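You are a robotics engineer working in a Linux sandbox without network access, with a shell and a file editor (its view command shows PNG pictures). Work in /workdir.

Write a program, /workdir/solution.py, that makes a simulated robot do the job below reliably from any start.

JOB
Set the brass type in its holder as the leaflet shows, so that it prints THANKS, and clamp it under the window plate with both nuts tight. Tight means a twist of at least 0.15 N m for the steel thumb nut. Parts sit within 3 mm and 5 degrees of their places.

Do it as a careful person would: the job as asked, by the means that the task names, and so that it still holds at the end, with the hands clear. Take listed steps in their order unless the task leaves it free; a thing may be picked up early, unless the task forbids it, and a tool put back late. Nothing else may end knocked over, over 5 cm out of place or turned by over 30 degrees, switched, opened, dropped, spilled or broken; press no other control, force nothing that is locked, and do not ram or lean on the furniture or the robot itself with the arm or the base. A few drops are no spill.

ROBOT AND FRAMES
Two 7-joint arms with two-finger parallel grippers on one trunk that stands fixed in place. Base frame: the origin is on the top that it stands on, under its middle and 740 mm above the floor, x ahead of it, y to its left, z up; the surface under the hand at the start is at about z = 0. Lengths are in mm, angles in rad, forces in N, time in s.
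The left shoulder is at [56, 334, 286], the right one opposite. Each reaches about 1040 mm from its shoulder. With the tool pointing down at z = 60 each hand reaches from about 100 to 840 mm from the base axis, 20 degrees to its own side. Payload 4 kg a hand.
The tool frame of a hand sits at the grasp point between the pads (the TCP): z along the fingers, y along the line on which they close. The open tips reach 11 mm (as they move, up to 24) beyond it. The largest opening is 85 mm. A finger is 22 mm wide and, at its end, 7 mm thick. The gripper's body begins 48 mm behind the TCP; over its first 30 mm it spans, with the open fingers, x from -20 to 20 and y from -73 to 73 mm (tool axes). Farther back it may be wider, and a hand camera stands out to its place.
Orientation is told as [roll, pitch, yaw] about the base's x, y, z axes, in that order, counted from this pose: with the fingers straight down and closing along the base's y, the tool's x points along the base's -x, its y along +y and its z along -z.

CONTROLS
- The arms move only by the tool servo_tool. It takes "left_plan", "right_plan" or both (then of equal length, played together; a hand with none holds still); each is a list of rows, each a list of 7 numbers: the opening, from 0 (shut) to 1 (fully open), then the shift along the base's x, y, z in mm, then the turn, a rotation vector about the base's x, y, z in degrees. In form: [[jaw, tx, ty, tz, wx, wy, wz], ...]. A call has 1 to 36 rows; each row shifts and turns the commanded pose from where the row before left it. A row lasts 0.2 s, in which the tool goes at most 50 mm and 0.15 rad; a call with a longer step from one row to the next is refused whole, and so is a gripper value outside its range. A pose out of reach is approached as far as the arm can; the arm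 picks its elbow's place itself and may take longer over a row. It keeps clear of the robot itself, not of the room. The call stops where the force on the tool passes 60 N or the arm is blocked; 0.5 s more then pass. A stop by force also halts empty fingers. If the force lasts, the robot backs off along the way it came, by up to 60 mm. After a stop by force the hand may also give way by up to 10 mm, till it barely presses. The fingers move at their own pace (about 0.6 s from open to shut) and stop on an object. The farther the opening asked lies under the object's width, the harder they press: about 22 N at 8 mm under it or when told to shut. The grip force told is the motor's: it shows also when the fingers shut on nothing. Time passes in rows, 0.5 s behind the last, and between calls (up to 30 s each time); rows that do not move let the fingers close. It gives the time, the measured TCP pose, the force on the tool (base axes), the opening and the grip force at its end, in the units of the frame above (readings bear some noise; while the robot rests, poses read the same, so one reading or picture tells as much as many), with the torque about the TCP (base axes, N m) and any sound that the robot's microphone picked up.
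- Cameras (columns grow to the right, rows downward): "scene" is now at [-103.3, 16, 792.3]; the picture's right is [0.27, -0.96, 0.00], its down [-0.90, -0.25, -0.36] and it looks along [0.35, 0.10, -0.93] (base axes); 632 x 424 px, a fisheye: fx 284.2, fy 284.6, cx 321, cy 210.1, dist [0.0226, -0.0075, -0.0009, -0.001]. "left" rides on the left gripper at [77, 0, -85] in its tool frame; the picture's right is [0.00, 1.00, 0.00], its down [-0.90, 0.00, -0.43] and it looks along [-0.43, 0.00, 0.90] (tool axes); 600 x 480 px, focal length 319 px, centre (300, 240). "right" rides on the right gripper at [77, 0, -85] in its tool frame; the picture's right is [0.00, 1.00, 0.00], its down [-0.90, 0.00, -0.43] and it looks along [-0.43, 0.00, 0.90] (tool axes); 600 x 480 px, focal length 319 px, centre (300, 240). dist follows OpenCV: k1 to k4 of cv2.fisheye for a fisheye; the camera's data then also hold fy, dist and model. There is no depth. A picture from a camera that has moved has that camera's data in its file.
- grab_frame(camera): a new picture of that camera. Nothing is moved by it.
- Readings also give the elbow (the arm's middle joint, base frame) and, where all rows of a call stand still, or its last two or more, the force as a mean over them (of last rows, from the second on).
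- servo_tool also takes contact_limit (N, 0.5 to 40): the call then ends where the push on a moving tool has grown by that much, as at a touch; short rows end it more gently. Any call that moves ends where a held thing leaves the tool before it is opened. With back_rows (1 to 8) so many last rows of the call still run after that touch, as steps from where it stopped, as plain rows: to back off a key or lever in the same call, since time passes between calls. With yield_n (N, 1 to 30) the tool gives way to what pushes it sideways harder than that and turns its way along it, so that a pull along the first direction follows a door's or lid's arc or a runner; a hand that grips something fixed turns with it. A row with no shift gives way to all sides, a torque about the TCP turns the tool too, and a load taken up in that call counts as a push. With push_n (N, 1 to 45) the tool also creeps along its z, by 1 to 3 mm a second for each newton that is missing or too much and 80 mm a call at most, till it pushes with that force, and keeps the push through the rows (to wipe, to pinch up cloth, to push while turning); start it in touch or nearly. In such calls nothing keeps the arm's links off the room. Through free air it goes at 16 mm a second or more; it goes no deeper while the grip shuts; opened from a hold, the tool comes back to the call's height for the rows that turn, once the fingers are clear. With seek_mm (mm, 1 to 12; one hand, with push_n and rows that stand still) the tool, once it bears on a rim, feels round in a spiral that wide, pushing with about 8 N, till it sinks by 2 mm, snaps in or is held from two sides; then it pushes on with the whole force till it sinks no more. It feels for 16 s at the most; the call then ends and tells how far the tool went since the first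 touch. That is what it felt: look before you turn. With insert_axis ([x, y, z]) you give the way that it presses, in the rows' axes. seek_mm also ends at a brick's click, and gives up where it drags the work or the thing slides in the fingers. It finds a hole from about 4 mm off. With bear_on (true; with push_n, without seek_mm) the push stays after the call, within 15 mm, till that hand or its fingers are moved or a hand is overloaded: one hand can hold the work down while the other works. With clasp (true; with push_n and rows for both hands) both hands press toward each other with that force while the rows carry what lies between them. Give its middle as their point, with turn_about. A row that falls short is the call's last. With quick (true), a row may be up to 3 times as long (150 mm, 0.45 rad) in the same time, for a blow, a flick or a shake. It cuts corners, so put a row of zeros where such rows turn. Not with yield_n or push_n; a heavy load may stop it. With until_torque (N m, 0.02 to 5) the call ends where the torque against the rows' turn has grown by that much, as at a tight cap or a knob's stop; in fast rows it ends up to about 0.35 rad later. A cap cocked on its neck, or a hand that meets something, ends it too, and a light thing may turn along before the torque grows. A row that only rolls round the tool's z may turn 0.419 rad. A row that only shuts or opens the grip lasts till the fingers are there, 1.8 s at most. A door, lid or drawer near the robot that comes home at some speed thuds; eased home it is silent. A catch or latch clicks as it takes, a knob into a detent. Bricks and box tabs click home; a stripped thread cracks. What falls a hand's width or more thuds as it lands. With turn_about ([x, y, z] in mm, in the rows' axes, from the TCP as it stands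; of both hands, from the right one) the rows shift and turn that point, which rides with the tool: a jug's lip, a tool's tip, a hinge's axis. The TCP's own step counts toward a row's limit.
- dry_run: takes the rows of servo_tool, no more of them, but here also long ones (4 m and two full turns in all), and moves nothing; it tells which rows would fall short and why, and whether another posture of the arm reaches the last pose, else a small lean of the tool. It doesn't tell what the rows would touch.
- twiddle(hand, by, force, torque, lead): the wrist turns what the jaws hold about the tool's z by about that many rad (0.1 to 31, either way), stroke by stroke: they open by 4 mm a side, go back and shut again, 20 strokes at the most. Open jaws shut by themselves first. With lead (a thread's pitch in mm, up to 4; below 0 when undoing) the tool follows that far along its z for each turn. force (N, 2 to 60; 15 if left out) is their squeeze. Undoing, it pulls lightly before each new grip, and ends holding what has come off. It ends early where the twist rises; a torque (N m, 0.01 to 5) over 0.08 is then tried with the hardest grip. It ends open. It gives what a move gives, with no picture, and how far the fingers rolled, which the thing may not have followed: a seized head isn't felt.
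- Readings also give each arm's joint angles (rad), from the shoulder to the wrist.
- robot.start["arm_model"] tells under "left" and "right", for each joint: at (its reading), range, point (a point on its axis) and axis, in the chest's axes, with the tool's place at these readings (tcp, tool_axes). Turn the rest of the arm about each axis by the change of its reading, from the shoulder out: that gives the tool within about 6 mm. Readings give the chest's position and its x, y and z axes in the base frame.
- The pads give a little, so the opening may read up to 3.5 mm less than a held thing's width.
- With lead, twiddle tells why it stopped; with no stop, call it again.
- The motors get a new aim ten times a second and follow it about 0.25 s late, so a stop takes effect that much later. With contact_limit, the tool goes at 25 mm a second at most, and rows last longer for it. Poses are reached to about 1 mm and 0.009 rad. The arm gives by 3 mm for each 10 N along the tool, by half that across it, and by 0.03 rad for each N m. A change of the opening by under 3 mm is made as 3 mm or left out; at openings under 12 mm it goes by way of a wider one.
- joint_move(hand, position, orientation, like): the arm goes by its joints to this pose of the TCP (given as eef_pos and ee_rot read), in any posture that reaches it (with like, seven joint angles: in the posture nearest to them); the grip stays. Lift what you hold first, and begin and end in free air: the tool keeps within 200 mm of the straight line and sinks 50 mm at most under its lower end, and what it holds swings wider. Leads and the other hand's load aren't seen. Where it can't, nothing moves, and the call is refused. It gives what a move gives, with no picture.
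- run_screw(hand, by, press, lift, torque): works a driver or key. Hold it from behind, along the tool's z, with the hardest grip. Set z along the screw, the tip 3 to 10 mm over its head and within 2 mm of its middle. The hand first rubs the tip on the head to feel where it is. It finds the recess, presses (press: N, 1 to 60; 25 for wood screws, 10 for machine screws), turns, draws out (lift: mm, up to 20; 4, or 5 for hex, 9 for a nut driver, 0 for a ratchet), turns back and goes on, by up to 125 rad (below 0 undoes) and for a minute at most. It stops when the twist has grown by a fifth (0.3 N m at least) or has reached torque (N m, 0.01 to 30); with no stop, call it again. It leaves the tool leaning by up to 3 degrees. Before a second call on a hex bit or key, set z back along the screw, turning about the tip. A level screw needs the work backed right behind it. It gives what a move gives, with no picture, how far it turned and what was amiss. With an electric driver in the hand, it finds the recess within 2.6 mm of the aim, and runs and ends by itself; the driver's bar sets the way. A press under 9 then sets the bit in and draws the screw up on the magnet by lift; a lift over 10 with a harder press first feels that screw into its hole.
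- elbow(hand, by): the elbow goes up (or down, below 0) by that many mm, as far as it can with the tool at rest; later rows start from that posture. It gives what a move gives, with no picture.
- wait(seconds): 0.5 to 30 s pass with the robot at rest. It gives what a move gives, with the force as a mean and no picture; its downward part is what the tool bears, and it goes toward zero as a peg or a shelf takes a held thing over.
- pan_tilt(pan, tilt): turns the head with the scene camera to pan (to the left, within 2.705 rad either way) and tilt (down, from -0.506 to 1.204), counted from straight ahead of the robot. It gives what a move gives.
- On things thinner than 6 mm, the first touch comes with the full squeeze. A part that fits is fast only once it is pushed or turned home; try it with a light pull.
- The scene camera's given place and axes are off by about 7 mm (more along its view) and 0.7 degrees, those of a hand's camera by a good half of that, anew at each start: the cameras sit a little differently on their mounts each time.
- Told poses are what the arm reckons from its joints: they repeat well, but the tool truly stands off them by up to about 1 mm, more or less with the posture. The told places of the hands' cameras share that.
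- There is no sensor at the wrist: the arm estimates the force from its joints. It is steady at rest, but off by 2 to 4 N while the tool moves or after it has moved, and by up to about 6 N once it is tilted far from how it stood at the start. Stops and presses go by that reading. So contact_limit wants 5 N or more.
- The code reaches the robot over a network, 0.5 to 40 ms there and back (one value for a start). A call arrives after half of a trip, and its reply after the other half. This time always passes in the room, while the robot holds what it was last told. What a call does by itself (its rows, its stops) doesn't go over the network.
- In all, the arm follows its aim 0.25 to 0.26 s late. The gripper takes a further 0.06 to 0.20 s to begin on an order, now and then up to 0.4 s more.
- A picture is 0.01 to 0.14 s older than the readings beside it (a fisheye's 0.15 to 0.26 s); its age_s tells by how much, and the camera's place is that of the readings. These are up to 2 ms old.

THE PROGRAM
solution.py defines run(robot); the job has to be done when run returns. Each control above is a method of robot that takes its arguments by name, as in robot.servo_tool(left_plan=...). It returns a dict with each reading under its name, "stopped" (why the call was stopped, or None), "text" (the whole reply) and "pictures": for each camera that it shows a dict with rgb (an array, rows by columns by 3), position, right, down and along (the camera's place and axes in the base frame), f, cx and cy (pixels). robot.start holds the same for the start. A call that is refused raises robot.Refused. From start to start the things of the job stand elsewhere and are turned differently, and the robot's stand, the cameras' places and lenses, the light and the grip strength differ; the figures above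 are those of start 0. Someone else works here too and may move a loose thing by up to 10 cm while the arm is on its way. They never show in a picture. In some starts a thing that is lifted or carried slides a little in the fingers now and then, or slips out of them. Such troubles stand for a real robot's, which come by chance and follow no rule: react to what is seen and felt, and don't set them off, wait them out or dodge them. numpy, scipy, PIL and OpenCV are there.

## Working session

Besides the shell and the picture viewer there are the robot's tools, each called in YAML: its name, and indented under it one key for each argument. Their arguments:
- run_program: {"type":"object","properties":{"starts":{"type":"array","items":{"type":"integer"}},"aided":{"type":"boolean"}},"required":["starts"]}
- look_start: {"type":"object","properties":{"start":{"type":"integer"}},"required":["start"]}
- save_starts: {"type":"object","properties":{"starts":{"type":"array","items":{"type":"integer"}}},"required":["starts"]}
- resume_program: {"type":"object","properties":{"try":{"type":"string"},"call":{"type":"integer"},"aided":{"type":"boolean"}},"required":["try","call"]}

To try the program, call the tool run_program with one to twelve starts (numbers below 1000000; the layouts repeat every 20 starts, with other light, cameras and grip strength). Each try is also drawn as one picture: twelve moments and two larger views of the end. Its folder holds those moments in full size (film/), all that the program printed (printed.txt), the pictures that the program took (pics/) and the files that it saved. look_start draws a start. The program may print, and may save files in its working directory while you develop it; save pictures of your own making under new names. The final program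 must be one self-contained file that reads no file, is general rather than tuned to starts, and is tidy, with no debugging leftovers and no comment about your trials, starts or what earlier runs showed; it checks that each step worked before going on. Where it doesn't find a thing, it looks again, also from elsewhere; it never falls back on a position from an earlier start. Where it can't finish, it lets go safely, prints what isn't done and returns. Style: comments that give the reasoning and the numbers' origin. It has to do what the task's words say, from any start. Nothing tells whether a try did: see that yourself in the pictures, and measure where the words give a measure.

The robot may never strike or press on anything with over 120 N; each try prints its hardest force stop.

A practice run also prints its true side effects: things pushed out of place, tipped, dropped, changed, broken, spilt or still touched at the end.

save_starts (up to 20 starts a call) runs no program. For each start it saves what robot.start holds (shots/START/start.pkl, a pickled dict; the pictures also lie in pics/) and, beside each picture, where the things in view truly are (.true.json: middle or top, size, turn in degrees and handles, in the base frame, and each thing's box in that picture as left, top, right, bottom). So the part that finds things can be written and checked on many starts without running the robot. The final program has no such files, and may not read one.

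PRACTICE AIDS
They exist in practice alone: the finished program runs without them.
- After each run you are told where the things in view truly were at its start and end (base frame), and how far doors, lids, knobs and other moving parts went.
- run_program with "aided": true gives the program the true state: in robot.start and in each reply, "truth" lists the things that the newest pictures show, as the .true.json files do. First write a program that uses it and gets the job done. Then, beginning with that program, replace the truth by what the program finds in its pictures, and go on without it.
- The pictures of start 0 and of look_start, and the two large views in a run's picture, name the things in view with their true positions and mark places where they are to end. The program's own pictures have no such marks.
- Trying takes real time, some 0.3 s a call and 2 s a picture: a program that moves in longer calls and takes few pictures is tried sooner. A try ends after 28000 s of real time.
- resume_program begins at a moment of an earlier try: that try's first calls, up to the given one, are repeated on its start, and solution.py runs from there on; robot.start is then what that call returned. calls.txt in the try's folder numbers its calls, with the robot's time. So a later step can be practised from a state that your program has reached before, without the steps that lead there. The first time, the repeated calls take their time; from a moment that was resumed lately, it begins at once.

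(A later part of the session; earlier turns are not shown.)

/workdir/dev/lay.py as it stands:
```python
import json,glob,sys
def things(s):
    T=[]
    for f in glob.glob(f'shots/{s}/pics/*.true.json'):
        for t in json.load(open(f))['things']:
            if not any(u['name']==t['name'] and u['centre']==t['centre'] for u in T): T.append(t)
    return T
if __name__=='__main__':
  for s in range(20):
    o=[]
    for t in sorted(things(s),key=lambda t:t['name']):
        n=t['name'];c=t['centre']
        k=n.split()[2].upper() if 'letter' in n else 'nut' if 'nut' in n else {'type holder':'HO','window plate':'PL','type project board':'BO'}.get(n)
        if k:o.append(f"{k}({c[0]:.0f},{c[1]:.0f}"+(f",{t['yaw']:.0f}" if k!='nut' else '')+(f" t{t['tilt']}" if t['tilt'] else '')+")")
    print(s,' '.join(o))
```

```bash
cd /workdir; cat dev/p8_*.py; cat dev/zlog.py dev/lib.py dev/ed.py
```

```text
# ---------------------------------------------------------------- the job

PLAY = 0.3  # left between two types; the pocket is 4 mm longer than the word, and the rest is kept for the last one
DITHER = ((0, 0), (0, 0), (0, 0.5), (0, -0.5), (0.6, 0), (-0.6, 0), (0, 1), (0, -1))  # for a part that has not gone in
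RESTS = (turn(), turn(y=90), turn(y=-90))  # a type stands, or lies on one of its flat sides
ATTEMPTS = 10  # at any one step


def seat(name, side=0):
    """A part's place in the holder's axes. Mirrored type reads from right to left, so T goes to the +x end."""
    if name == "plate":
        return shift(z=PLATE_THICKNESS)
    if name == "nut":
        return shift(side * STUD_X, 0, PLATE_THICKNESS + NUT_HEIGHT / 2)
    widths = [PLAY + TYPES[letter][0] for letter in WORD[:WORD.index(name) + 1]]
    return shift(POCKET_LENGTH / 2 - sum(widths) + TYPES[name][0] / 2, 0, TYPE_HEIGHT / 2 - POCKET_DEPTH)


class Job(Bench):
    """The steps of the leaflet. Which one is due is told from where the things are, so it can go on after a mishap."""

    def __init__(self, robot):
        super().__init__(robot)
        self.tight = []  # the nuts that have taken the full twist

    def is_seated(self, thing):
        """Inside the 3 mm and 5 degrees that are allowed, with a margin for the measurement."""
        miss = abs(offset(self.holder.pose @ seat(thing.name), thing.pose))
        return np.all(miss < (2.3, 1.5, 1.5, 3.5, 3.5, 3.5))

    def nut_on(self, side):
        """The nut that is on this stud, at least by its first millimetre, or None."""
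        for nut in self.named("nut"):
            miss = offset(self.holder.pose @ seat("nut", side), nut.pose)
            if np.linalg.norm(miss[:2]) < 2 and miss[2] < STUD_HEIGHT - PLATE_THICKNESS - 1 and tilt(nut.pose) < 10:
                return nut
        return None

    def steps_left(self):
        """What is still to do, in the leaflet's order: a description, and what does it."""
        steps = [(f"set the {letter}", functools.partial(self.set_type, letter)) for letter in WORD
                 if not any(map(self.is_seated, self.named(letter)))]
        if not self.plate or not self.is_seated(self.plate):
            steps.append(("lay the plate on", self.lay_plate))
        ends = (("first", 1), ("second", -1))
        steps += [(f"put the {name} nut on", functools.partial(self.start_nut, side)) for name, side in ends
                  if not self.nut_on(side)]
        return steps + [(f"tighten the {name} nut", functools.partial(self.tighten, side)) for name, side in ends
                        if self.nut_on(side) not in self.tight]

    # -------- fetching

    def choose_grip(self, thing, grips, places):
        """A hand, a grip and an opening that get the thing to one of these places, and that place; or None."""
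        for hand, grip in itertools.product(list(self.hands), grips):
            opening = opening_for(hand, thing, grip)
            for place in places(hand, grip.tool) if opening else ():
                tools = [pose @ grip.tool for pose in (thing.pose, place)]
                if hand.reaches(tools[1], shift(z=APPROACH) @ tools[1]):
                    hand.make_way()
                    if all(map(hand.spares_robot, tools)):
                        return hand, grip, opening, place
                    break
        return None

    def pick_up(self, thing, hand, grip, opening):
        """The last look is from right above the grip, as the thing may have been moved while the arm was on its way."""
        hand.set_jaws(opening)
        hand.travel(thing.pose @ grip.tool @ shift(z=-APPROACH))
        self.confirm(thing, [hand.look()])
        hand.take(thing, thing.pose @ grip.tool, grip.width)

    def fetch(self, thing, place, facing):
        """Takes a part up so that it can go into its place and returns the hand, or else lays it out better.

        If it can, it chooses the grip with which the camera will stand out along the holder's x to this side.
        """
        if tilt(thing.pose) < (25 if thing is self.plate else 3):
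            grips = sorted(fitting_grips(thing), key=lambda grip: grip.cost - facing * grip.tool[0, 0])
            choice = self.choose_grip(thing, grips, lambda hand, tool: [self.holder.pose @ place])
            if choice:
                hand = choice[0]
                self.pick_up(thing, *choice[:3])
                self.refit_load(hand, hand.look())
                hand.lift()
                return hand
        self.lay_out(thing)
        return None

    def free_spots(self, thing):
        """Places in the middle of the board where both hands work well, the roomiest first."""
        spots = level(np.mgrid[200:400:20, -200:201:20].reshape(2, -1).T, BOARD_TOP + 10)
        spots = spots[self.board.distance(spots + (-25, 0, -10)) + self.board.distance(spots + (25, 0, -10)) < 1]
        room = np.min([other.distance(spots) for other in self.obstacles()[1:] if other not in (thing, self.board)], 0)
        return spots[np.argsort(np.linalg.norm(spots - thing.position, axis=1) / 20 - np.minimum(room, 60))][:6]

    def resting_places(self, thing, attitudes, hand, tool):
        """Poses on free spots, in any of these attitudes, at which there is room for the tool (in the part's axes)."""
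        for attitude in attitudes:
            if tilt(attitude @ tool @ DOWN) < STEEPEST:
                height = BOARD_TOP - carry(attitude, thing.shape.corners)[:, 2].min()
                for spot, yaw in itertools.product(self.free_spots(thing), (180, 90, -90, 0)):
                    place = shift(*spot[:2], height) @ turn(z=yaw) @ attitude
                    if hand.has_room(shift(z=1) @ place @ tool, 44, 0.5) and hand.reaches(place @ tool):
                        yield place

    def lay_out(self, thing):
        """Moves a type or nut that leans, lies or is hard to get at to a free spot, upright if one grip can do that."""
        if thing is self.plate:
            raise Trouble("there is no way to grip the plate", thing)
        grips = sorted(all_grips(thing), key=lambda grip: grip.cost + 0.3 * max(
            tilt(thing.pose @ grip.tool @ DOWN), tilt(grip.tool @ DOWN)))
        for attitudes in (RESTS[:1], RESTS[1:]):
            useful = [grip for grip in grips if min(tilt(one @ grip.tool @ DOWN) for one in attitudes) < STEEPEST]
            choice = self.choose_grip(thing, useful, functools.partial(self.resting_places, thing, attitudes))
            if choice:
                hand, grip, opening, place = choice
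                self.pick_up(thing, hand, grip, opening)
                hand.lift()
                hand.put_down(place)
                self.take_stock(thing)
                return
        raise Trouble(f"there is no way to grip the {thing.name}", thing)

    # -------- fitting

    def refit_load(self, hand, view):
        """Fits the load in the fingers, a type by its glyph. Returns how far it has moved there; endless if unseen."""
        load = hand.load
        seen = Thing(load.name, load.pose, GLYPHS.get(load.name))
        if load is self.plate:
            met = fit([seen], [view], (3, 3, 3, 0.3, 6, 0.3), (16, 12, 8, 6, 4, 3, 2, 2))[0]
        else:
            met = fit([seen], [view], (2, 2, 0.05, 0.1, 0.1, 0.3), (10, 8, 6, 4, 3, 2, 2))[0]
        if met < MET:
            return np.inf
        moved_by = gap(load.pose, seen.pose)
        load.pose, hand.hold = seen.pose, inverse(hand.pose) @ seen.pose
        return moved_by

    def sight_load(self, hand):
        """Fits the load in the fingers and the holder in one picture, so that the camera's own errors drop out.

        One picture tells a small part's distance and lean only to about 1.5 mm and 2 degrees. So these are kept
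        from the pick as long as it has not slid; if it has, it is gripped afresh.
        """
        view, load = hand.look(), hand.load
        slid = self.refit_load(hand, view)
        if slid > (10 if load is self.plate else 1.2) or tilt(hand.hold @ DOWN) > 10:
            raise Trouble(f"the {load.name} has slid in the fingers")
        self.track_holder([view])

    def lower_into(self, hand, place, rim, depth):
        """Lowers the load to a place in the holder's axes. It would meet a rim that far above it if it were off.

        It has gone in once it is depth below the rim. If not, it is lifted, sighted again and tried a little aside.
        """
        def tool(x, y, z):
            return self.holder.pose @ shift(x, y, z) @ place @ inverse(hand.hold)

        for x, y in DITHER:
            hand.glide(tool(x, y, rim + 3), pace=4, feel=True)
            self.sight_load(hand)
            hand.glide(tool(x, y, rim + 2), pace=2, feel=True)
            hand.glide(tool(x, y, -2.5), pace=1.2, feel=True)
            if offset(self.holder.pose @ place, hand.load.pose)[2] < rim - depth:
                return
        raise Trouble(f"the {hand.load.name} does not go in")

    def set_type(self, letter):
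        """A type goes in clear of the row, where it cannot land on its neighbour, and is then slid up to it."""
        if not self.named(letter):
            if not self.named("type"):
                raise Trouble(f"the {letter} has not been found")
            return self.lay_out(self.named("type")[0])
        row = self.named(*WORD[:WORD.index(letter)])
        thing, place = self.named(letter)[0], seat(letter)
        strays = [part for part in self.parts if self.is_over_holder(part) and part not in row + [thing]]
        if strays:  # the fingers are wider than a type, so only the row's last one can be set or taken
            return self.lay_out(min(strays, key=lambda part: offset(self.holder.pose, part.pose)[0]))
        hand = self.fetch(thing, place, 1 if place[0, 3] > 20 else -1)  # so that an end of the holder is in view
        if hand:
            free = place[0, 3] - TYPES[letter][0] / 2 + POCKET_LENGTH / 2
            entry = shift(-min(3, (free - PLAY) / 2)) @ place
            hand.travel(self.holder.pose @ shift(z=35) @ entry @ inverse(hand.hold))
            self.sight_load(hand)
            self.lower_into(hand, entry, POCKET_DEPTH, 4)
            if letter != WORD[-1]:
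                hand.glide(self.holder.pose @ shift(z=0.7) @ place @ inverse(hand.hold), pace=1, feel=True)
            self.let_go(hand, thing)

    def let_go(self, hand, thing):
        hand.release()
        view = hand.look()
        thing.pose = self.holder.pose @ levelled(inverse(self.holder.pose) @ thing.pose, seat(thing.name)[2, 3])
        self.track_holder([view])
        self.confirm(thing, [view])

    def inspect_row(self):
        """Checks each type's place and reads its glyph, which has to be the right one, the right way up."""
        views = self.look_round(self.holder.position, distance=200)
        self.track_holder(views)
        for letter in WORD:
            thing = self.named(letter)[0]
            self.confirm(thing, views)
            read, match = read_glyph(thing, views)
            self.align(read)
            if match < 0.7 or read.name != letter or not self.is_seated(read):
                raise Trouble(f"the {letter} is not set right", thing)

    def lay_plate(self):
        """The plate hides the holder, which is then followed by the glyphs in the window."""
        if not self.is_over_holder(self.plate):
            self.inspect_row()
        hand = self.fetch(self.plate, seat("plate"), 1)
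        hand.travel(self.holder.pose @ shift(z=35) @ inverse(hand.hold))
        self.sight_load(hand)
        self.lower_into(hand, seat("plate"), STUD_HEIGHT, 12)
        self.let_go(hand, self.plate)

    def start_nut(self, side):
        """A nut that is in line drops about 3.5 mm over the stud's tip before the thread takes it."""
        loose = [nut for nut in self.named("nut") if nut not in (self.nut_on(1), self.nut_on(-1))]
        if not loose:
            raise Trouble("a nut has not been found")
        top = shift(z=STUD_HEIGHT - PLATE_THICKNESS - 3.5) @ seat("nut", side)
        nut = min(loose, key=lambda nut: gap(nut.pose, self.holder.pose @ top))
        hand = self.fetch(nut, top, -side)
        if hand:
            hand.travel(self.holder.pose @ shift(z=22) @ top @ inverse(hand.hold))
            self.sight_load(hand)
            self.lower_into(hand, top, 3.5, 1.5)
            hand.screw(2)
            nut.pose = levelled(nut.pose, hand.pose[2, 3] - hand.hold[2, 3])
            hand.release()

    def slack(self, nut):
        """How far a nut stands above the plate; slanting views from all round tell that to about 0.3 mm."""
        views = self.look_round(nut.position, slant=40, distance=150)
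        self.track_holder(views)
        plate = Thing("plate", self.plate.pose)
        met = fit([nut, plate], views, (1, 1, 3, 0.3, 0.3, 0.3), (10, 8, 6, 4, 3, 2, 2), self.things())
        if min(met) < MET:
            raise Trouble("the nut is not on its stud", nut)
        return offset(plate.pose, nut.pose)[2] - NUT_HEIGHT / 2

    def tighten(self, side):
        """A nut is run down by a turn more than its slack, and wrenched only once it has been seen to sit."""
        nut = self.nut_on(side)
        slack = self.slack(nut)
        if nut is not self.nut_on(side):
            raise Trouble("the nut is not on its stud", nut)
        grips = sorted(fitting_grips(nut), key=lambda grip: self.hands[0].effort(nut.pose @ grip.tool))
        choice = self.choose_grip(nut, grips, lambda hand, tool: [nut.pose @ turn(z=-50)])  # room for a stroke
        if not choice:
            raise Trouble("there is no way to grip the nut", nut)
        hand, grip, opening, _ = choice
        hand.set_jaws(opening)
        hand.travel(nut.pose @ grip.tool @ shift(z=-APPROACH))
        hand.run_in(nut, nut.pose @ grip.tool)
        if slack > 0.9:
            hand.screw(slack / PITCH + 1)
            nut.pose = shift(z=-slack) @ nut.pose
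        elif hand.wrench():
            self.tight.append(nut)
        hand.release()

    # -------- the whole

    def get_clear(self):
        """Puts down what a hand still holds, and lifts the hand clear."""
        hand = self.hands[0]
        if hand.load:
            hand.glide(shift(z=20) @ hand.pose)
            places = self.resting_places(hand.load, RESTS, hand, inverse(hand.hold))
            place = self.blocks.pose if hand.load is self.plate else next(places, None)
            if place is None:  # it has turned so far that it cannot be stood up; it is let down as it is
                place = shift(*(self.free_spots(hand.load)[0] - hand.load.position)) @ hand.load.pose
            hand.put_down(place)
        elif hand.pose[2, 3] < 90:
            hand.release()

    def carry_out(self):
        """Takes the steps in turn. After any trouble it gets clear and has a fresh look."""
        tries, stray, fresh = collections.Counter(), None, False
        while max(tries.values(), default=0) < ATTEMPTS:
            step = "look round"
            try:
                if not fresh:
                    self.get_clear()
                    self.take_stock(stray)
                    fresh = True
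                if not self.steps_left():
                    return
                step, action = self.steps_left()[0]
                action()
            except Trouble as trouble:
                print(f"While trying to {step}: {trouble}.")
                stray, fresh = trouble.stray or self.hands[0].load or (None if fresh else stray), False
            tries[step] += 1

    def withdraw(self):
        for action in (self.get_clear, self.hands[0].park, self.hands[1].park):
            try:
                action()
            except Trouble as trouble:
                print(f"While withdrawing: {trouble}.")


def run(robot):
    job = Job(robot)
    job.carry_out()
    job.withdraw()
    undone = [step for step, _ in job.steps_left()]
    print("Not done: " + ", ".join(undone) if undone else "Done: THANKS is set and clamped.")


# ======== development only
import builtins, time as _time, traceback, pickle
np.set_printoptions(precision=2, suppress=True, linewidth=220)
_log = open("log.txt", "w"); _S = dict(n=0, pic=0, clock=0.0, depth=0, job=None, t0=_time.time(), dbg=0)
def L(*a): builtins.print(f"[{_S['n']:4d} {_S['clock']:6.0f} {_time.time()-_S['t0']:5.0f}]" + " " * _S['depth'], *a, file=_log, flush=True)
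def print(*a): builtins.print(*a); L("PRINT", *a)
def six(P): return np.r_[P[:3, 3], rotation_vector(P @ turn(z=-heading(P)))[:2], heading(P)]
def _s(x):
    if isinstance(x, Thing): return f"{x.name}{six(x.pose)}"
    if isinstance(x, Hand): return x.name
    if isinstance(x, Grip): return f"grip{six(x.tool@DOWN)}w{x.width}"
    if isinstance(x, np.ndarray): return str(six(x if x[2, 2] > 0 else x @ DOWN) if x.shape == (4, 4) else x)
    if isinstance(x, (list, tuple)): return f"<{len(x)}>" if len(x) > 8 or (x and isinstance(x[0], View)) else "(" + ",".join(map(_s, x)) + ")"
    if isinstance(x, float): return f"{x:.2f}"
    if isinstance(x, (View, Survey)) or callable(x): return "."
    return str(x)
def _wrap(cls, name):
    f = getattr(cls, name)
    def g(self, *a, **k):
        L(">", name, *map(_s, a)); _S['depth'] += 1
        try: r = f(self, *a, **k)
        finally: _S['depth'] -= 1
        if r is not None and not isinstance(r, (View, Survey)): L("<", name, _s(r))
        return r
    setattr(cls, name, g)
for _n in "survey set_up calibrate turn_holder_by_mark find_again examine find_parts take_stock confirm choose_grip pick_up lay_out sight_load lower_into set_type inspect_row lay_plate start_nut slack tighten get_clear".split():
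    if hasattr(Job, _n): _wrap(Job, _n)
for _n in "take release put_down screw wrench".split(): _wrap(Hand, _n)
_glide = Hand.glide
def glide(self, target, pace=20.0, feel=False):
    r = _glide(self, target, pace, feel); L("glide", _s(target), "miss", offset(target, self.pose), "TOUCH" if r else "", f"w{self.width}"); return r
Hand.glide = glide
_view = View.__init__
def view_init(self, *a):
    _view(self, *a); self.n = _S['n']; self.args = a
View.__init__ = view_init
def _draw(view, things, others):
    im = cv2.resize((255 * (view.image[:, :, ::-1] / 255.) ** .7).astype('u1'), None, fx=2, fy=2, interpolation=cv2.INTER_CUBIC)
    for t in things:
        p, u, n = sight(t, view, [o for o in others if o is not t])
        for q, ok in zip(u, distinct(u, n)): cv2.circle(im, tuple(np.round(((q + .5) * 2 - .5) * 16).astype(int)), 16, (0, 0, 255) if ok else (255, 128, 0), -1, cv2.LINE_AA, 4)
    return im
_fit = fit; _rec = recognise; _S['quiet'] = False; _FITS = []
def fit(things, views, spread, reaches=(6, 4, 3, 2, 2), others=(), riders=(), calibrate=False):
    before = [t.pose for t in things]; r = _fit(things, views, spread, reaches, others, riders, calibrate)
    if not _S['quiet']:
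        for t, b, m in zip(things, before, r): L("fit", _s(t), "by", offset(b, t.pose), f"met {m:.2f}", "views", [v.n for v in views] if len(views) < 4 else len(views))
        if calibrate: L("mount", offset(np.eye(4), views[0].camera.mount))
        _FITS.append(dict(views=[v.n for v in views], things=[(t.name, b, t.pose) for t, b in zip(things, before)], others=[(t.name, t.pose) for t in others if t not in things], spread=spread, reaches=reaches, met=r, riders=[(t.name, t.pose) for t in riders]))
    return r
def recognise(name, spot, views, others):
    _S['quiet'] = True
    try: r = _rec(name, spot, views, others)
    finally: _S['quiet'] = False
    L("recognise", [v.n for v in views], _s(r)); return r
_VIEWS = {}
_look = Hand.look
def look(self):
    v = _look(self); _VIEWS[v.n] = dict(hand=self.name, told=v.told, f=v.focal, centre=v.centre, tool=self.pose, width=self.width, truth=_S.get('truth'), load=self.load and (self.load.name, self.load.pose), bias=self.camera.bias)
    if self.load and _S.get('truth'):
        t = min(_S['truth'], key=lambda t: np.linalg.norm(t['centre'] - self.load.position)); L('TRUTH', t['name'], t['centre'], t['yaw'], t['tilt'], 'vs', _s(self.load))
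    return v
Hand.look = look
_move = Job.move_holder
class _R:
    def __init__(s, r): s.r = r; s.start = r.start; s.Refused = r.Refused
    def __getattr__(s, name):
        def f(**k):
            _S['n'] += 1
            try: r = getattr(s.r, name)(**k)
            except s.r.Refused as e: L("REFUSED", name, str(e)[:200]); raise
            _S['clock'] = r.get('clock', _S['clock'])
            if name == 'grab_frame' and 'truth' in r: _S['truth'] = r['truth'] if isinstance(r['truth'], list) else r['truth']['things']
            if name == 'twiddle': L('twiddle', {x: r[x] for x in r if x in ('stopped', 'fingers rolled', 'strokes')}, r['text'].split('clock')[0], r[k['hand'] + '_eef_pos'], r[k['hand'] + '_width'])
            elif name == 'dry_run':
                if 'no clear' in r['text']: L('dry', r['text'][-90:].replace('\n', ' '))
            elif r.get('stopped') and 'as much as was asked' not in r['stopped']: L("STOPPED", name, r['stopped'])
            for line in r.get('text', '').split('\n'):
                if 'sound' in line or 'heard' in line or 'thud' in line: L("SOUND", line)
            return r
        return f
_init = Job.__init__
def job_init(self, robot): _init(self, robot); _S['job'] = self
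Job.__init__ = job_init
_run = run
def run(robot):
    try: _run(_R(robot))
    except Exception: L(traceback.format_exc()); builtins.print(traceback.format_exc()[-600:])
    j = _S['job']
    for t in j.obstacles()[5:]: L("END", _s(t), offset(j.holder.pose, t.pose) if j.holder and j.is_over_holder(t) else "")
    pickle.dump(dict(fits=_FITS, views=_VIEWS, cams={h.name: (h.camera.mount, h.camera.felt, h.camera.bias, h.camera.place) for h in j.hands}), open("dbg.pkl", "wb"))
import sys,pickle,glob,time,json,os
sys.path.insert(0,'/workdir/dev')
for _f in sorted(glob.glob('/workdir/dev/p[0-9]_*.py')): exec(compile(open(_f).read(),_f,'exec'))
np.set_printoptions(precision=2,suppress=True,linewidth=220)
from lay import things as true_things
RUNS=sorted(glob.glob('/workdir/runs/00[78]_*/data.pkl'))
def loadrun(f):
    D=pickle.load(open(f,'rb'));cams={h:Camera() for h in('left','right')};V={}
    for k,v in D.items():
        V[k]=View(v,cams[v['hand']],v['pose'],v['width']);V[k].truth=v['truth'] if isinstance(v['truth'],list) else v['truth']['things'];V[k].target=v.get('target');V[k].tool=v['pose'];V[k].opening=v['width']
    return int(f.split('start')[1].split('/')[0]),V,cams
def draw(view,things,s=2,roi=None,others=(),gam=.7,label=''):
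    im=cv2.resize((255*(view.image[:,:,::-1]/255.)**gam).astype('u1'),None,fx=s,fy=s,interpolation=cv2.INTER_CUBIC)
    for t in things:
        p,u,n=sight(t,view,[o for o in others if o is not t]);d=distinct(u,n)
        for q,ok in zip(u,d): cv2.circle(im,tuple(np.round(((q+.5)*s-.5)*16).astype(int)),14,(0,0,255) if ok else (255,128,0),-1,cv2.LINE_AA,4)
    if roi is not None:
        c=(view.project(np.array(roi[0],float))+.5)*s;im=cv2.getRectSubPix(im,(int(roi[1]*s),int(roi[-1]*s)),tuple(map(float,c.round()+.5)))
    cv2.putText(im,label,(3,14),0,.45,(0,255,255),1);return im
def sheet(ims,cols,f='/workdir/w/a.png'):
    H=max(i.shape[0] for i in ims);W=max(i.shape[1] for i in ims);ims=[cv2.copyMakeBorder(i,0,H-i.shape[0],0,W-i.shape[1],0) for i in ims]
    while len(ims)%cols: ims.append(ims[0]*0)
    cv2.imwrite(f,np.vstack([np.hstack(ims[i:i+cols]) for i in range(0,len(ims),cols)]))
def six(P): return np.r_[P[:3,3],rotation_vector(P@turn(z=-heading(P)))[:2],heading(P)]
class Run:
    def __init__(s,d):
        s.d=d if '/' in d else glob.glob(f'/workdir/runs/*{d}')[0];s.D=pickle.load(open(s.d+'/dbg.pkl','rb'));s.cams={}
        for h,c in s.D['cams'].items(): s.cams[h]=Camera.__new__(Camera);s.cams[h].mount,s.cams[h].felt,s.cams[h].bias=c[:3];s.cams[h].place=c[3] if len(c)>3 else np.eye(4)
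        s.fits=s.D['fits']
    def view(s,n):
        v=s.D['views'][n];rgb=cv2.imread(sorted(glob.glob(s.d+'/pics/*.png'),key=lambda f:int(f.split('/')[-1].split('_')[0]))[3+list(s.D['views']).index(n)])[:,:,::-1];T=v['told']
        V=View(dict(rgb=rgb,position=T[:3,3],right=T[:3,0],down=T[:3,1],along=T[:3,2],f=v['f'],cx=v['centre'][0]+.5,cy=v['centre'][1]+.5),s.cams[v['hand']],v['tool'],v['width']);V.told=T;V.free[4:440,4:-4]=True;V.free&=~V.silhouette(v['tool'],finger_boxes(v['width']),.5);V.tool=v['tool'];V.n=n;V.opening=v['width'];V.truth=v.get('truth');V.load=v.get('load');return V
    def at(s,n): return [f for f in s.fits if n in f['views']]
    def show(s,n,scale=1,roi=None,which=None):
        ts=[Thing(a,c) for f in s.at(n) for a,c in [(x[0],x[2]) for x in f['things']]+f['riders'] if which in(None,a)];o=[Thing(*x) for f in s.at(n)[-1:] for x in f['others']]
        return draw(s.view(n),ts,scale,(ts[0].position,*roi) if roi else None,[x for x in o if x.name not in [t.name for t in ts]],label=str(n))
def sub(f,a,b):
    f=[x for x in __import__('glob').glob('/workdir/dev/*.py') if x.split('/')[-1].startswith(f)][0]
    s=open(f).read();assert s.count(a)==1,(f,a,s.count(a));open(f,'w').write(s.replace(a,b))
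```

```bash
cd /workdir; tail -n 70 solution.py; ls runs/018_start8; cat runs/018_start8/printed.txt | head -30
```

```text
import numpy as np
def run(robot):
    h = 'left' if robot.start['left_width'] < 30 else 'right'
    P0 = np.array(robot.start[h+'_eef_pos']); st = dict(r=robot.start)
    def go(rows, **k):
        st['r'] = robot.servo_tool(**{h+'_plan': [[0]+[float(x) for x in r] for r in rows]}, **k); return st['r']
    def pos(): return np.array(st['r'][h+'_eef_pos'])
    def truth():
        t = robot.grab_frame(camera=h)['truth']; t = t if isinstance(t, list) else t['things']
        return min([(x['centre'], x['yaw'], x['tilt']) for x in t if 'nut' in x['name']], key=lambda e: np.linalg.norm(e[0]-pos()))
    print(h, P0, truth())
    for dx, dy, pace in [(0,0,1.2),(0,0,.4),(.6,0,1.2),(-.6,0,1.2),(0,.6,1.2),(0,-.6,1.2),(0,0,1.2)]:
        go([list(P0+(dx,dy,0)-pos())+[0,0,0]])
        n = min(36, int(14/pace)); r = go([[0,0,-14/n,0,0,0]]*n, contact_limit=6)
        print(dx, dy, pace, 'stop' if r['stopped'] else '-', (pos()-P0).round(1), r[h+'_ft_force'], truth(), r[h+'_width'])
        r = go([[0,0,(P0[2]-pos()[2])/6,0,0,0]]*6, contact_limit=8)
        if r['stopped']: print('   lift stopped', (pos()-P0).round(1), truth())
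calls.txt
film
film.png
pics
printed.txt
solution.py
left [193.   69.1  64.5] ([158.0, 29.0, 5.0], -60.0, 0)
0 0 1.2 stop [ 0.2 -0.2 -0.2] [0.7, -0.2, 1.1] ([158.0, 29.0, 5.0], -60.0, 0) 0.0
0 0 0.4 stop [ 0.4  0.6 -0.1] [0.6, -0.5, 1.2] ([158.0, 29.0, 5.0], -60.0, 0) 0.0
0.6 0 1.2 stop [ 0.2 -0.5 -0.3] [0.6, 0.4, 1.4] ([158.0, 29.0, 5.0], -60.0, 0) 0.0
-0.6 0 1.2 stop [-0.8 -0.1 -0.3] [0.9, 0.4, 1.9] ([158.0, 29.0, 5.0], -60.0, 0) 0.0
0 0.6 1.2 stop [ 0.2  0.7 -0.2] [0.5, 0.2, 1.7] ([158.0, 29.0, 5.0], -60.0, 0) 0.0
0 -0.6 1.2 stop [-0.2 -0.3 -0.2] [0.4, 0.9, 2.5] ([158.0, 29.0, 5.0], -60.0, 0) 0.0
0 0 1.2 stop [-0.2 -0.3 -0.2] [0.5, 1.4, 1.6] ([158.0, 29.0, 5.0], -60.0, 0) 0.0
```

```bash
cd /workdir; for r in 011_start2 011_start1 017_start0 017_start3 017_start4 017_start6 017_start8; do echo == $r; grep -n -A8 "> lower_into.*3.50 1.50" runs/$r/log.txt | grep -E "glide|TRUTH" | cut -c1-200; grep twiddle runs/$r/log.txt | head -4| cut -c1-260; done
```

```text
== 011_start2
402-[ 467    721   672]   glide [ 280.42 -132.33   69.37   -0.13   -0.05  -90.1 ] miss [-0.17 -0.42 -0.02  0.11  0.01  0.32]  w22.9
407-[ 469    722   674]   glide [ 280.3  -132.38   68.38   -0.1    -0.06  -90.09] miss [ 0.08 -0.4   0.09  0.24 -0.02  0.32]  w22.9
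408-[ 470    724   676]   glide [ 280.32 -132.38   60.38   -0.1    -0.06  -90.09] miss [-0.03 -0.22 -2.21  0.29  0.04 -0.19] TOUCH w22.9
457-[ 553    980   941]   glide [282.18  70.82  70.27   0.01  -0.32  90.05] miss [-0.91  0.24 -0.36 -0.04  0.01 -0.14]  w22.9
462-[ 555    981   943]   glide [282.11  70.91  69.35  -0.05  -0.32  90.01] miss [ 0.28  0.37  0.02 -0.03 -0.05  0.29]  w22.9
463-[ 556    983   945]   glide [282.15  70.92  61.35  -0.05  -0.32  90.01] miss [-0.02  0.51 -0.28 -0.03 -0.05  0.29]  w22.9
[ 471    787   771]   twiddle {'stopped': None, 'fingers rolled': 17.453, 'strokes': 6}  [280.4, -132.3, 60.2] 34.3
[ 557   1044  1034]   twiddle {'stopped': None, 'fingers rolled': 15.708, 'strokes': 6}  [280.7, 71.1, 60.6] 34.3
[ 568   1131  1181]   twiddle {'stopped': None, 'fingers rolled': 17.977, 'strokes': 6}  [280.2, -132.1, 57.9] 34.3
[ 579   1176  1240]   twiddle {'stopped': 'it turns too hard, or the strokes slip, at about 0.27 N m', 'fingers rolled': 2.88, 'strokes': 3}  [279.8, -131.7, 57.7] 34.8
== 011_start1
354-[ 384    605   587]   glide [ 228.47 -120.36   70.04   -0.04   -0.19  -88.15] miss [-0.22 -0.67  0.36  0.07  0.39  0.26]  w22.1
359-[ 386    606   589]   glide [ 228.68 -120.6    68.8     0.03   -0.19  -88.17] miss [-0.2   0.02  0.03  0.3  -0.31  0.23]  w22.1
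360-[ 387    608   594]   glide [ 228.68 -120.6    60.8     0.03   -0.19  -88.17] miss [-0.3   0.02 -2.07 -0.1  -0.14 -0.28] TOUCH w22.1
379-[ 403    712   746]   glide [223.08  80.8   68.9   -0.19  -0.09  91.32] miss [ 0.49  0.29 -0.17 -0.08 -0.08  0.22]  w22.7
384-[ 405    713   748]   glide [223.13  80.88  67.64  -0.35  -0.12  91.32] miss [-0.02  0.23 -0.63  0.06  0.27  0.22]  w22.7
385-[ 406    715   752]   glide [223.15  80.86  59.64  -0.35  -0.12  91.32] miss [ 0.17  0.25 -2.73  0.06  0.27  0.22] TOUCH w22.7
[ 388    671   713]   twiddle {'stopped': None, 'fingers rolled': 17.279, 'strokes': 6}  [228.8, -122.8, 58.9] 33.9
[ 407    786   870]   twiddle {'stopped': None, 'fingers rolled': 16.406, 'strokes': 6}  [223.5, 79.4, 58.9] 34.4
[ 416    864   995]   twiddle {'stopped': None, 'fingers rolled': 17.279, 'strokes': 6}  [228.8, -122.8, 56.3] 34.7
[ 427    918  1073]   twiddle {'stopped': 'the twist at the wrist rose to the torque asked for', 'fingers rolled': 3.63, 'strokes': 4}  [229.1, -122.2, 55.4] 33.3
== 017_start0
377-[ 441    704   769]   glide [241.66 -87.44  70.42  -0.37   0.01 -89.58] miss [-0.36  0.03  0.39 -0.02 -0.15 -0.08]  w22.1
379-[ 442    704   769]    TRUTH steel thumb nut [242.0, -87.0, 48.0] -17.0 0 vs nut[241.86 -88.72  48.05  -0.25  -0.   -89.5 ]
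382-[ 443    705   771]   glide [241.65 -87.17  69.53  -0.3    0.11 -89.56] miss [ 0.17 -0.05 -0.1   0.12  0.18 -0.06]  w22.1
383-[ 444    706   775]   glide [241.64 -87.17  61.53  -0.3    0.11 -89.56] miss [-0.24  0.06 -1.4   0.12  0.18 -0.17] TOUCH w22.1
459-[ 515    885  1008]   glide [241.93 115.06  69.29  -0.28  -0.12  90.6 ] miss [-0.88 -0.49 -0.46 -0.11  0.23 -0.1 ]  w22.1
461-[ 516    885  1009]    TRUTH steel thumb nut [241.0, 116.0, 48.0] -17.0 0 vs nut[241.4  114.86  48.43  -0.27   0.1  -89.51]
464-[ 517    886  1010]   glide [242.01 115.28  68.19  -0.34  -0.11  90.59] miss [-0.47  0.79 -0.26 -0.1   0.17 -0.11]  w22.1
465-[ 518    888  1014]   glide [242.01 115.27  60.19  -0.34  -0.11  90.59] miss [-0.06 -0.21 -2.45  0.01  0.17 -0.11] TOUCH w22.1
[ 445    754   862]   twiddle {'stopped': None, 'fingers rolled': 12.566, 'strokes': 5}  [241.5, -87.3, 60.7] 34.4
[ 519    936  1095]   twiddle {'stopped': None, 'fingers rolled': 12.566, 'strokes': 5}  [241.6, 115.1, 61.4] 34.4
[ 539   1028  1208]   twiddle {'stopped': None, 'fingers rolled': 15.533, 'strokes': 6}  [242.6, -86.6, 59.8] 34.9
[ 540   1088  1286]   twiddle {'stopped': 'the twist at the wrist rose to the torque asked for', 'fingers rolled': 9.652, 'strokes': 6}  [242.1, -87.1, 59.2] 35.3
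== 017_start3
359-[ 382    619   685]   glide [281.39 108.02  68.96  -0.04  -0.1  105.65] miss [ 0.13 -0.27 -0.16  0.03  0.05 -0.17]  w22.8
361-[ 383    619   686]    TRUTH steel thumb nut [282.0, 109.0, 48.0] -172.0 0 vs nut[281.82 108.55  47.63  -0.2   -0.18  90.7 ]
364-[ 384    620   687]   glide [281.38 108.11  68.07   0.02  -0.16 105.61] miss [-0.24 -0.07  0.16 -0.04  0.09 -0.21]  w22.8
365-[ 385    622   691]   glide [281.41 108.1   60.07   0.02  -0.16 105.61] miss [ 0.34  0.01 -2.64 -0.04  0.15 -0.21] TOUCH w22.8
387-[ 403    709   805]   glide [284.08 -92.99  68.9   -0.07  -0.21 -89.63] miss [-0.04  0.01  0.59 -0.08 -0.05 -0.02]  w22.8
389-[ 404    709   805]    TRUTH steel thumb nut [285.0, -94.0, 47.0] 139.0 0 vs nut[283.91 -92.89  47.27  -0.2   -0.29  90.37]
392-[ 405    710   807]   glide [283.54 -92.68  68.16  -0.09  -0.27 -89.66] miss [-0.36  0.55 -0.25 -0.01 -0.02 -0.05]  w22.8
393-[ 406    712   810]   glide [283.58 -92.7   60.16  -0.09  -0.27 -89.66] miss [-0.33  0.22 -2.15 -0.01 -0.02 -0.05] TOUCH w22.8
[ 386    670   768]   twiddle {'stopped': None, 'fingers rolled': 12.566, 'strokes': 5}  [282.4, 109.0, 61.1] 34.8
[ 407    760   882]   twiddle {'stopped': None, 'fingers rolled': 12.566, 'strokes': 5}  [285.3, -93.2, 60.3] 34.8
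[ 427    846   999]   twiddle {'stopped': None, 'fingers rolled': 14.486, 'strokes': 6}  [282.6, 108.3, 57.2] 35.2
[ 428    910  1105]   twiddle {'stopped': 'the twist at the wrist rose to the torque asked for', 'fingers rolled': 10.908, 'strokes': 6}  [282.1, 108.3, 55.6] 34.4
== 017_start4
358-[ 380    566   623]   glide [ 283.51 -116.32   68.24    0.31    0.17  -90.09] miss [ 0.29 -0.47 -0.42 -0.17  0.2   0.03]  w22.4
360-[ 381    566   624]    TRUTH steel thumb nut [284.0, -115.0, 48.0] -62.0 1 vs nut[ 283.52 -115.64   48.02    0.34   -0.11  -90.01]
363-[ 382    567   625]   glide [ 283.22 -116.5    67.51    0.21    0.2   -90.09] miss [ 0.66  0.23  0.46 -0.03 -0.03  0.09]  w22.4
364-[ 383    569   628]   glide [ 283.2  -116.49   59.51    0.21    0.2   -90.09] miss [ 0.47  0.23 -2.44 -0.03 -0.21  0.09] TOUCH w22.1
413-[ 426    678   781]   glide [282.98  85.13  69.51  -0.3    0.24  90.15] miss [ 0.36 -0.17  0.26 -0.04 -0.13 -0.04]  w22.1
415-[ 427    678   782]    TRUTH steel thumb nut [284.0, 86.0, 48.0] 90.0 0 vs nut[283.59  85.59  47.39   0.05   0.17 -89.85]
418-[ 428    679   783]   glide [283.16  84.96  68.47  -0.3    0.22  90.11] miss [ 0.09  0.11  0.22 -0.01 -0.13 -0.07]  w22.1
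419-[ 429    681   787]   glide [283.14  84.95  60.47  -0.3    0.22  90.11] miss [-0.11  0.01 -2.29 -0.01 -0.13 -0.07] TOUCH w22.1
[ 384    616   703]   twiddle {'stopped': None, 'fingers rolled': 12.566, 'strokes': 5}  [284.5, -115.2, 59.6] 34.6
[ 430    729   867]   twiddle {'stopped': None, 'fingers rolled': 12.566, 'strokes': 5}  [284.5, 86.4, 61.3] 34.6
[ 454    861  1020]   twiddle {'stopped': None, 'fingers rolled': 16.406, 'strokes': 6}  [284.7, -115.9, 58.3] 34.6
[ 455    914  1110]   twiddle {'stopped': 'the twist at the wrist rose to the torque asked for', 'fingers rolled': 9.128, 'strokes': 5}  [283.8, -115.6, 56.8] 34.6
== 017_start6
759-[ 802   1378  1515]   glide [ 235.23 -215.72   68.93    0.3    -0.12  -89.88] miss [ 0.89 -0.29  0.27  0.12 -0.13  0.19]  w22.1
761-[ 803   1378  1516]    TRUTH steel thumb nut [234.0, -215.0, 48.0] -91.0 1 vs nut[ 234.4  -214.58   47.53   -0.16    0.01  -90.07]
764-[ 804   1379  1517]   glide [ 235.38 -215.69   67.88    0.3    -0.07  -89.89] miss [-0.14 -0.15  0.22  0.07 -0.13 -0.28]  w22.1
765-[ 805   1381  1520]   glide [ 235.39 -215.7    59.88    0.3    -0.07  -89.89] miss [ 0.17 -0.15 -2.58  0.07 -0.13 -0.28] TOUCH w22.1
807-[ 846   1493  1672]   glide [235.19 -13.4   68.57  -0.15   0.27  89.73] miss [-0.56  0.55  0.6   0.16  0.02 -0.16]  w22.4
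809-[ 847   1493  1672]    TRUTH steel thumb nut [233.0, -13.0, 47.0] 58.0 0 vs nut[234.28 -13.48  46.94  -0.03  -0.16 -89.9 ]
812-[ 848   1494  1673]   glide [235.24 -13.85  67.49  -0.15   0.34  89.82] miss [ 0.08 -0.19  0.32 -0.47 -0.15 -0.2 ]  w22.4
813-[ 849   1496  1676]   glide [235.23 -13.86  59.49  -0.15   0.34  89.82] miss [ 0.09 -0.18 -2.78  0.05  0.08 -0.08] TOUCH w22.1
[ 806   1429  1598]   twiddle {'stopped': None, 'fingers rolled': 12.566, 'strokes': 5}  [233.8, -216.0, 61.2] 33.9
[ 850   1544  1753]   twiddle {'stopped': None, 'fingers rolled': 12.566, 'strokes': 5}  [234.1, -13.2, 60.9] 33.9
[ 872   1656  1873]   twiddle {'stopped': None, 'fingers rolled': 15.359, 'strokes': 6}  [234.3, -215.2, 59.4] 34.7
[ 873   1717  1950]   twiddle {'stopped': 'the twist at the wrist rose to the torque asked for', 'fingers rolled': 9.652, 'strokes': 6}  [234.2, -214.6, 57.7] 34.7
== 017_start8
506-[ 585   1018  1114]   glide [392.85  63.02  68.74  -0.39  -0.01 -47.02] miss [-0.32  0.18  0.35  0.37  0.18 -0.04]  w22.1
508-[ 586   1018  1115]    TRUTH steel thumb nut [393.0, 63.0, 47.0] 95.0 0 vs nut[393.05  62.57  47.42  -0.23   0.42  -2.01]
511-[ 587   1019  1116]   glide [393.15  63.15  67.86  -0.35  -0.   -47.02] miss [-0.15 -0.07 -0.63  0.39  0.14 -0.03]  w22.1
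512-[ 588   1021  1122]   glide [393.15  63.14  59.86  -0.35  -0.   -47.02] miss [-0.01  0.07 -2.43 -0.07  0.03  0.08] TOUCH w22.1
668-[ 751   1393  1491]   glide [191.74  71.29  69.19  -0.18   0.08 177.89] miss [-0.46  0.01  0.33  0.29 -0.21  0.1 ]  w22.7
670-[ 752   1393  1491]    TRUTH steel thumb nut [190.0, 70.0, 48.0] 17.0 179 vs nut[190.98  70.49  47.82   0.12   0.41  -2.01]
673-[ 753   1394  1493]   glide [192.07  71.59  68.25  -0.21  -0.01 177.9 ] miss [ 0.6  -0.32  0.29  0.21 -0.3   0.11]  w22.7
674-[ 754   1396  1494]   glide [192.06  71.56  60.25  -0.21  -0.01 177.9 ] miss [ 0.03  0.17 -0.11 -0.08 -0.02  0.11]  w22.7
[ 589   1069  1197]   twiddle {'stopped': None, 'fingers rolled': 12.566, 'strokes': 5}  [393.7, 62.9, 60.8] 33.9
[ 755   1443  1550]   twiddle {'stopped': None, 'fingers rolled': 12.566, 'strokes': 5}  [191.7, 70.9, 60.2] 34.7
[ 777   1552  1680]   twiddle {'stopped': None, 'fingers rolled': 15.184, 'strokes': 6}  [393.6, 64.0, 58.5] 34.4
[ 778   1613  1784]   twiddle {'stopped': 'the twist at the wrist rose to the torque asked for', 'fingers rolled': 10.088, 'strokes': 6}  [393.5, 63.8, 57.7] 34.7
```

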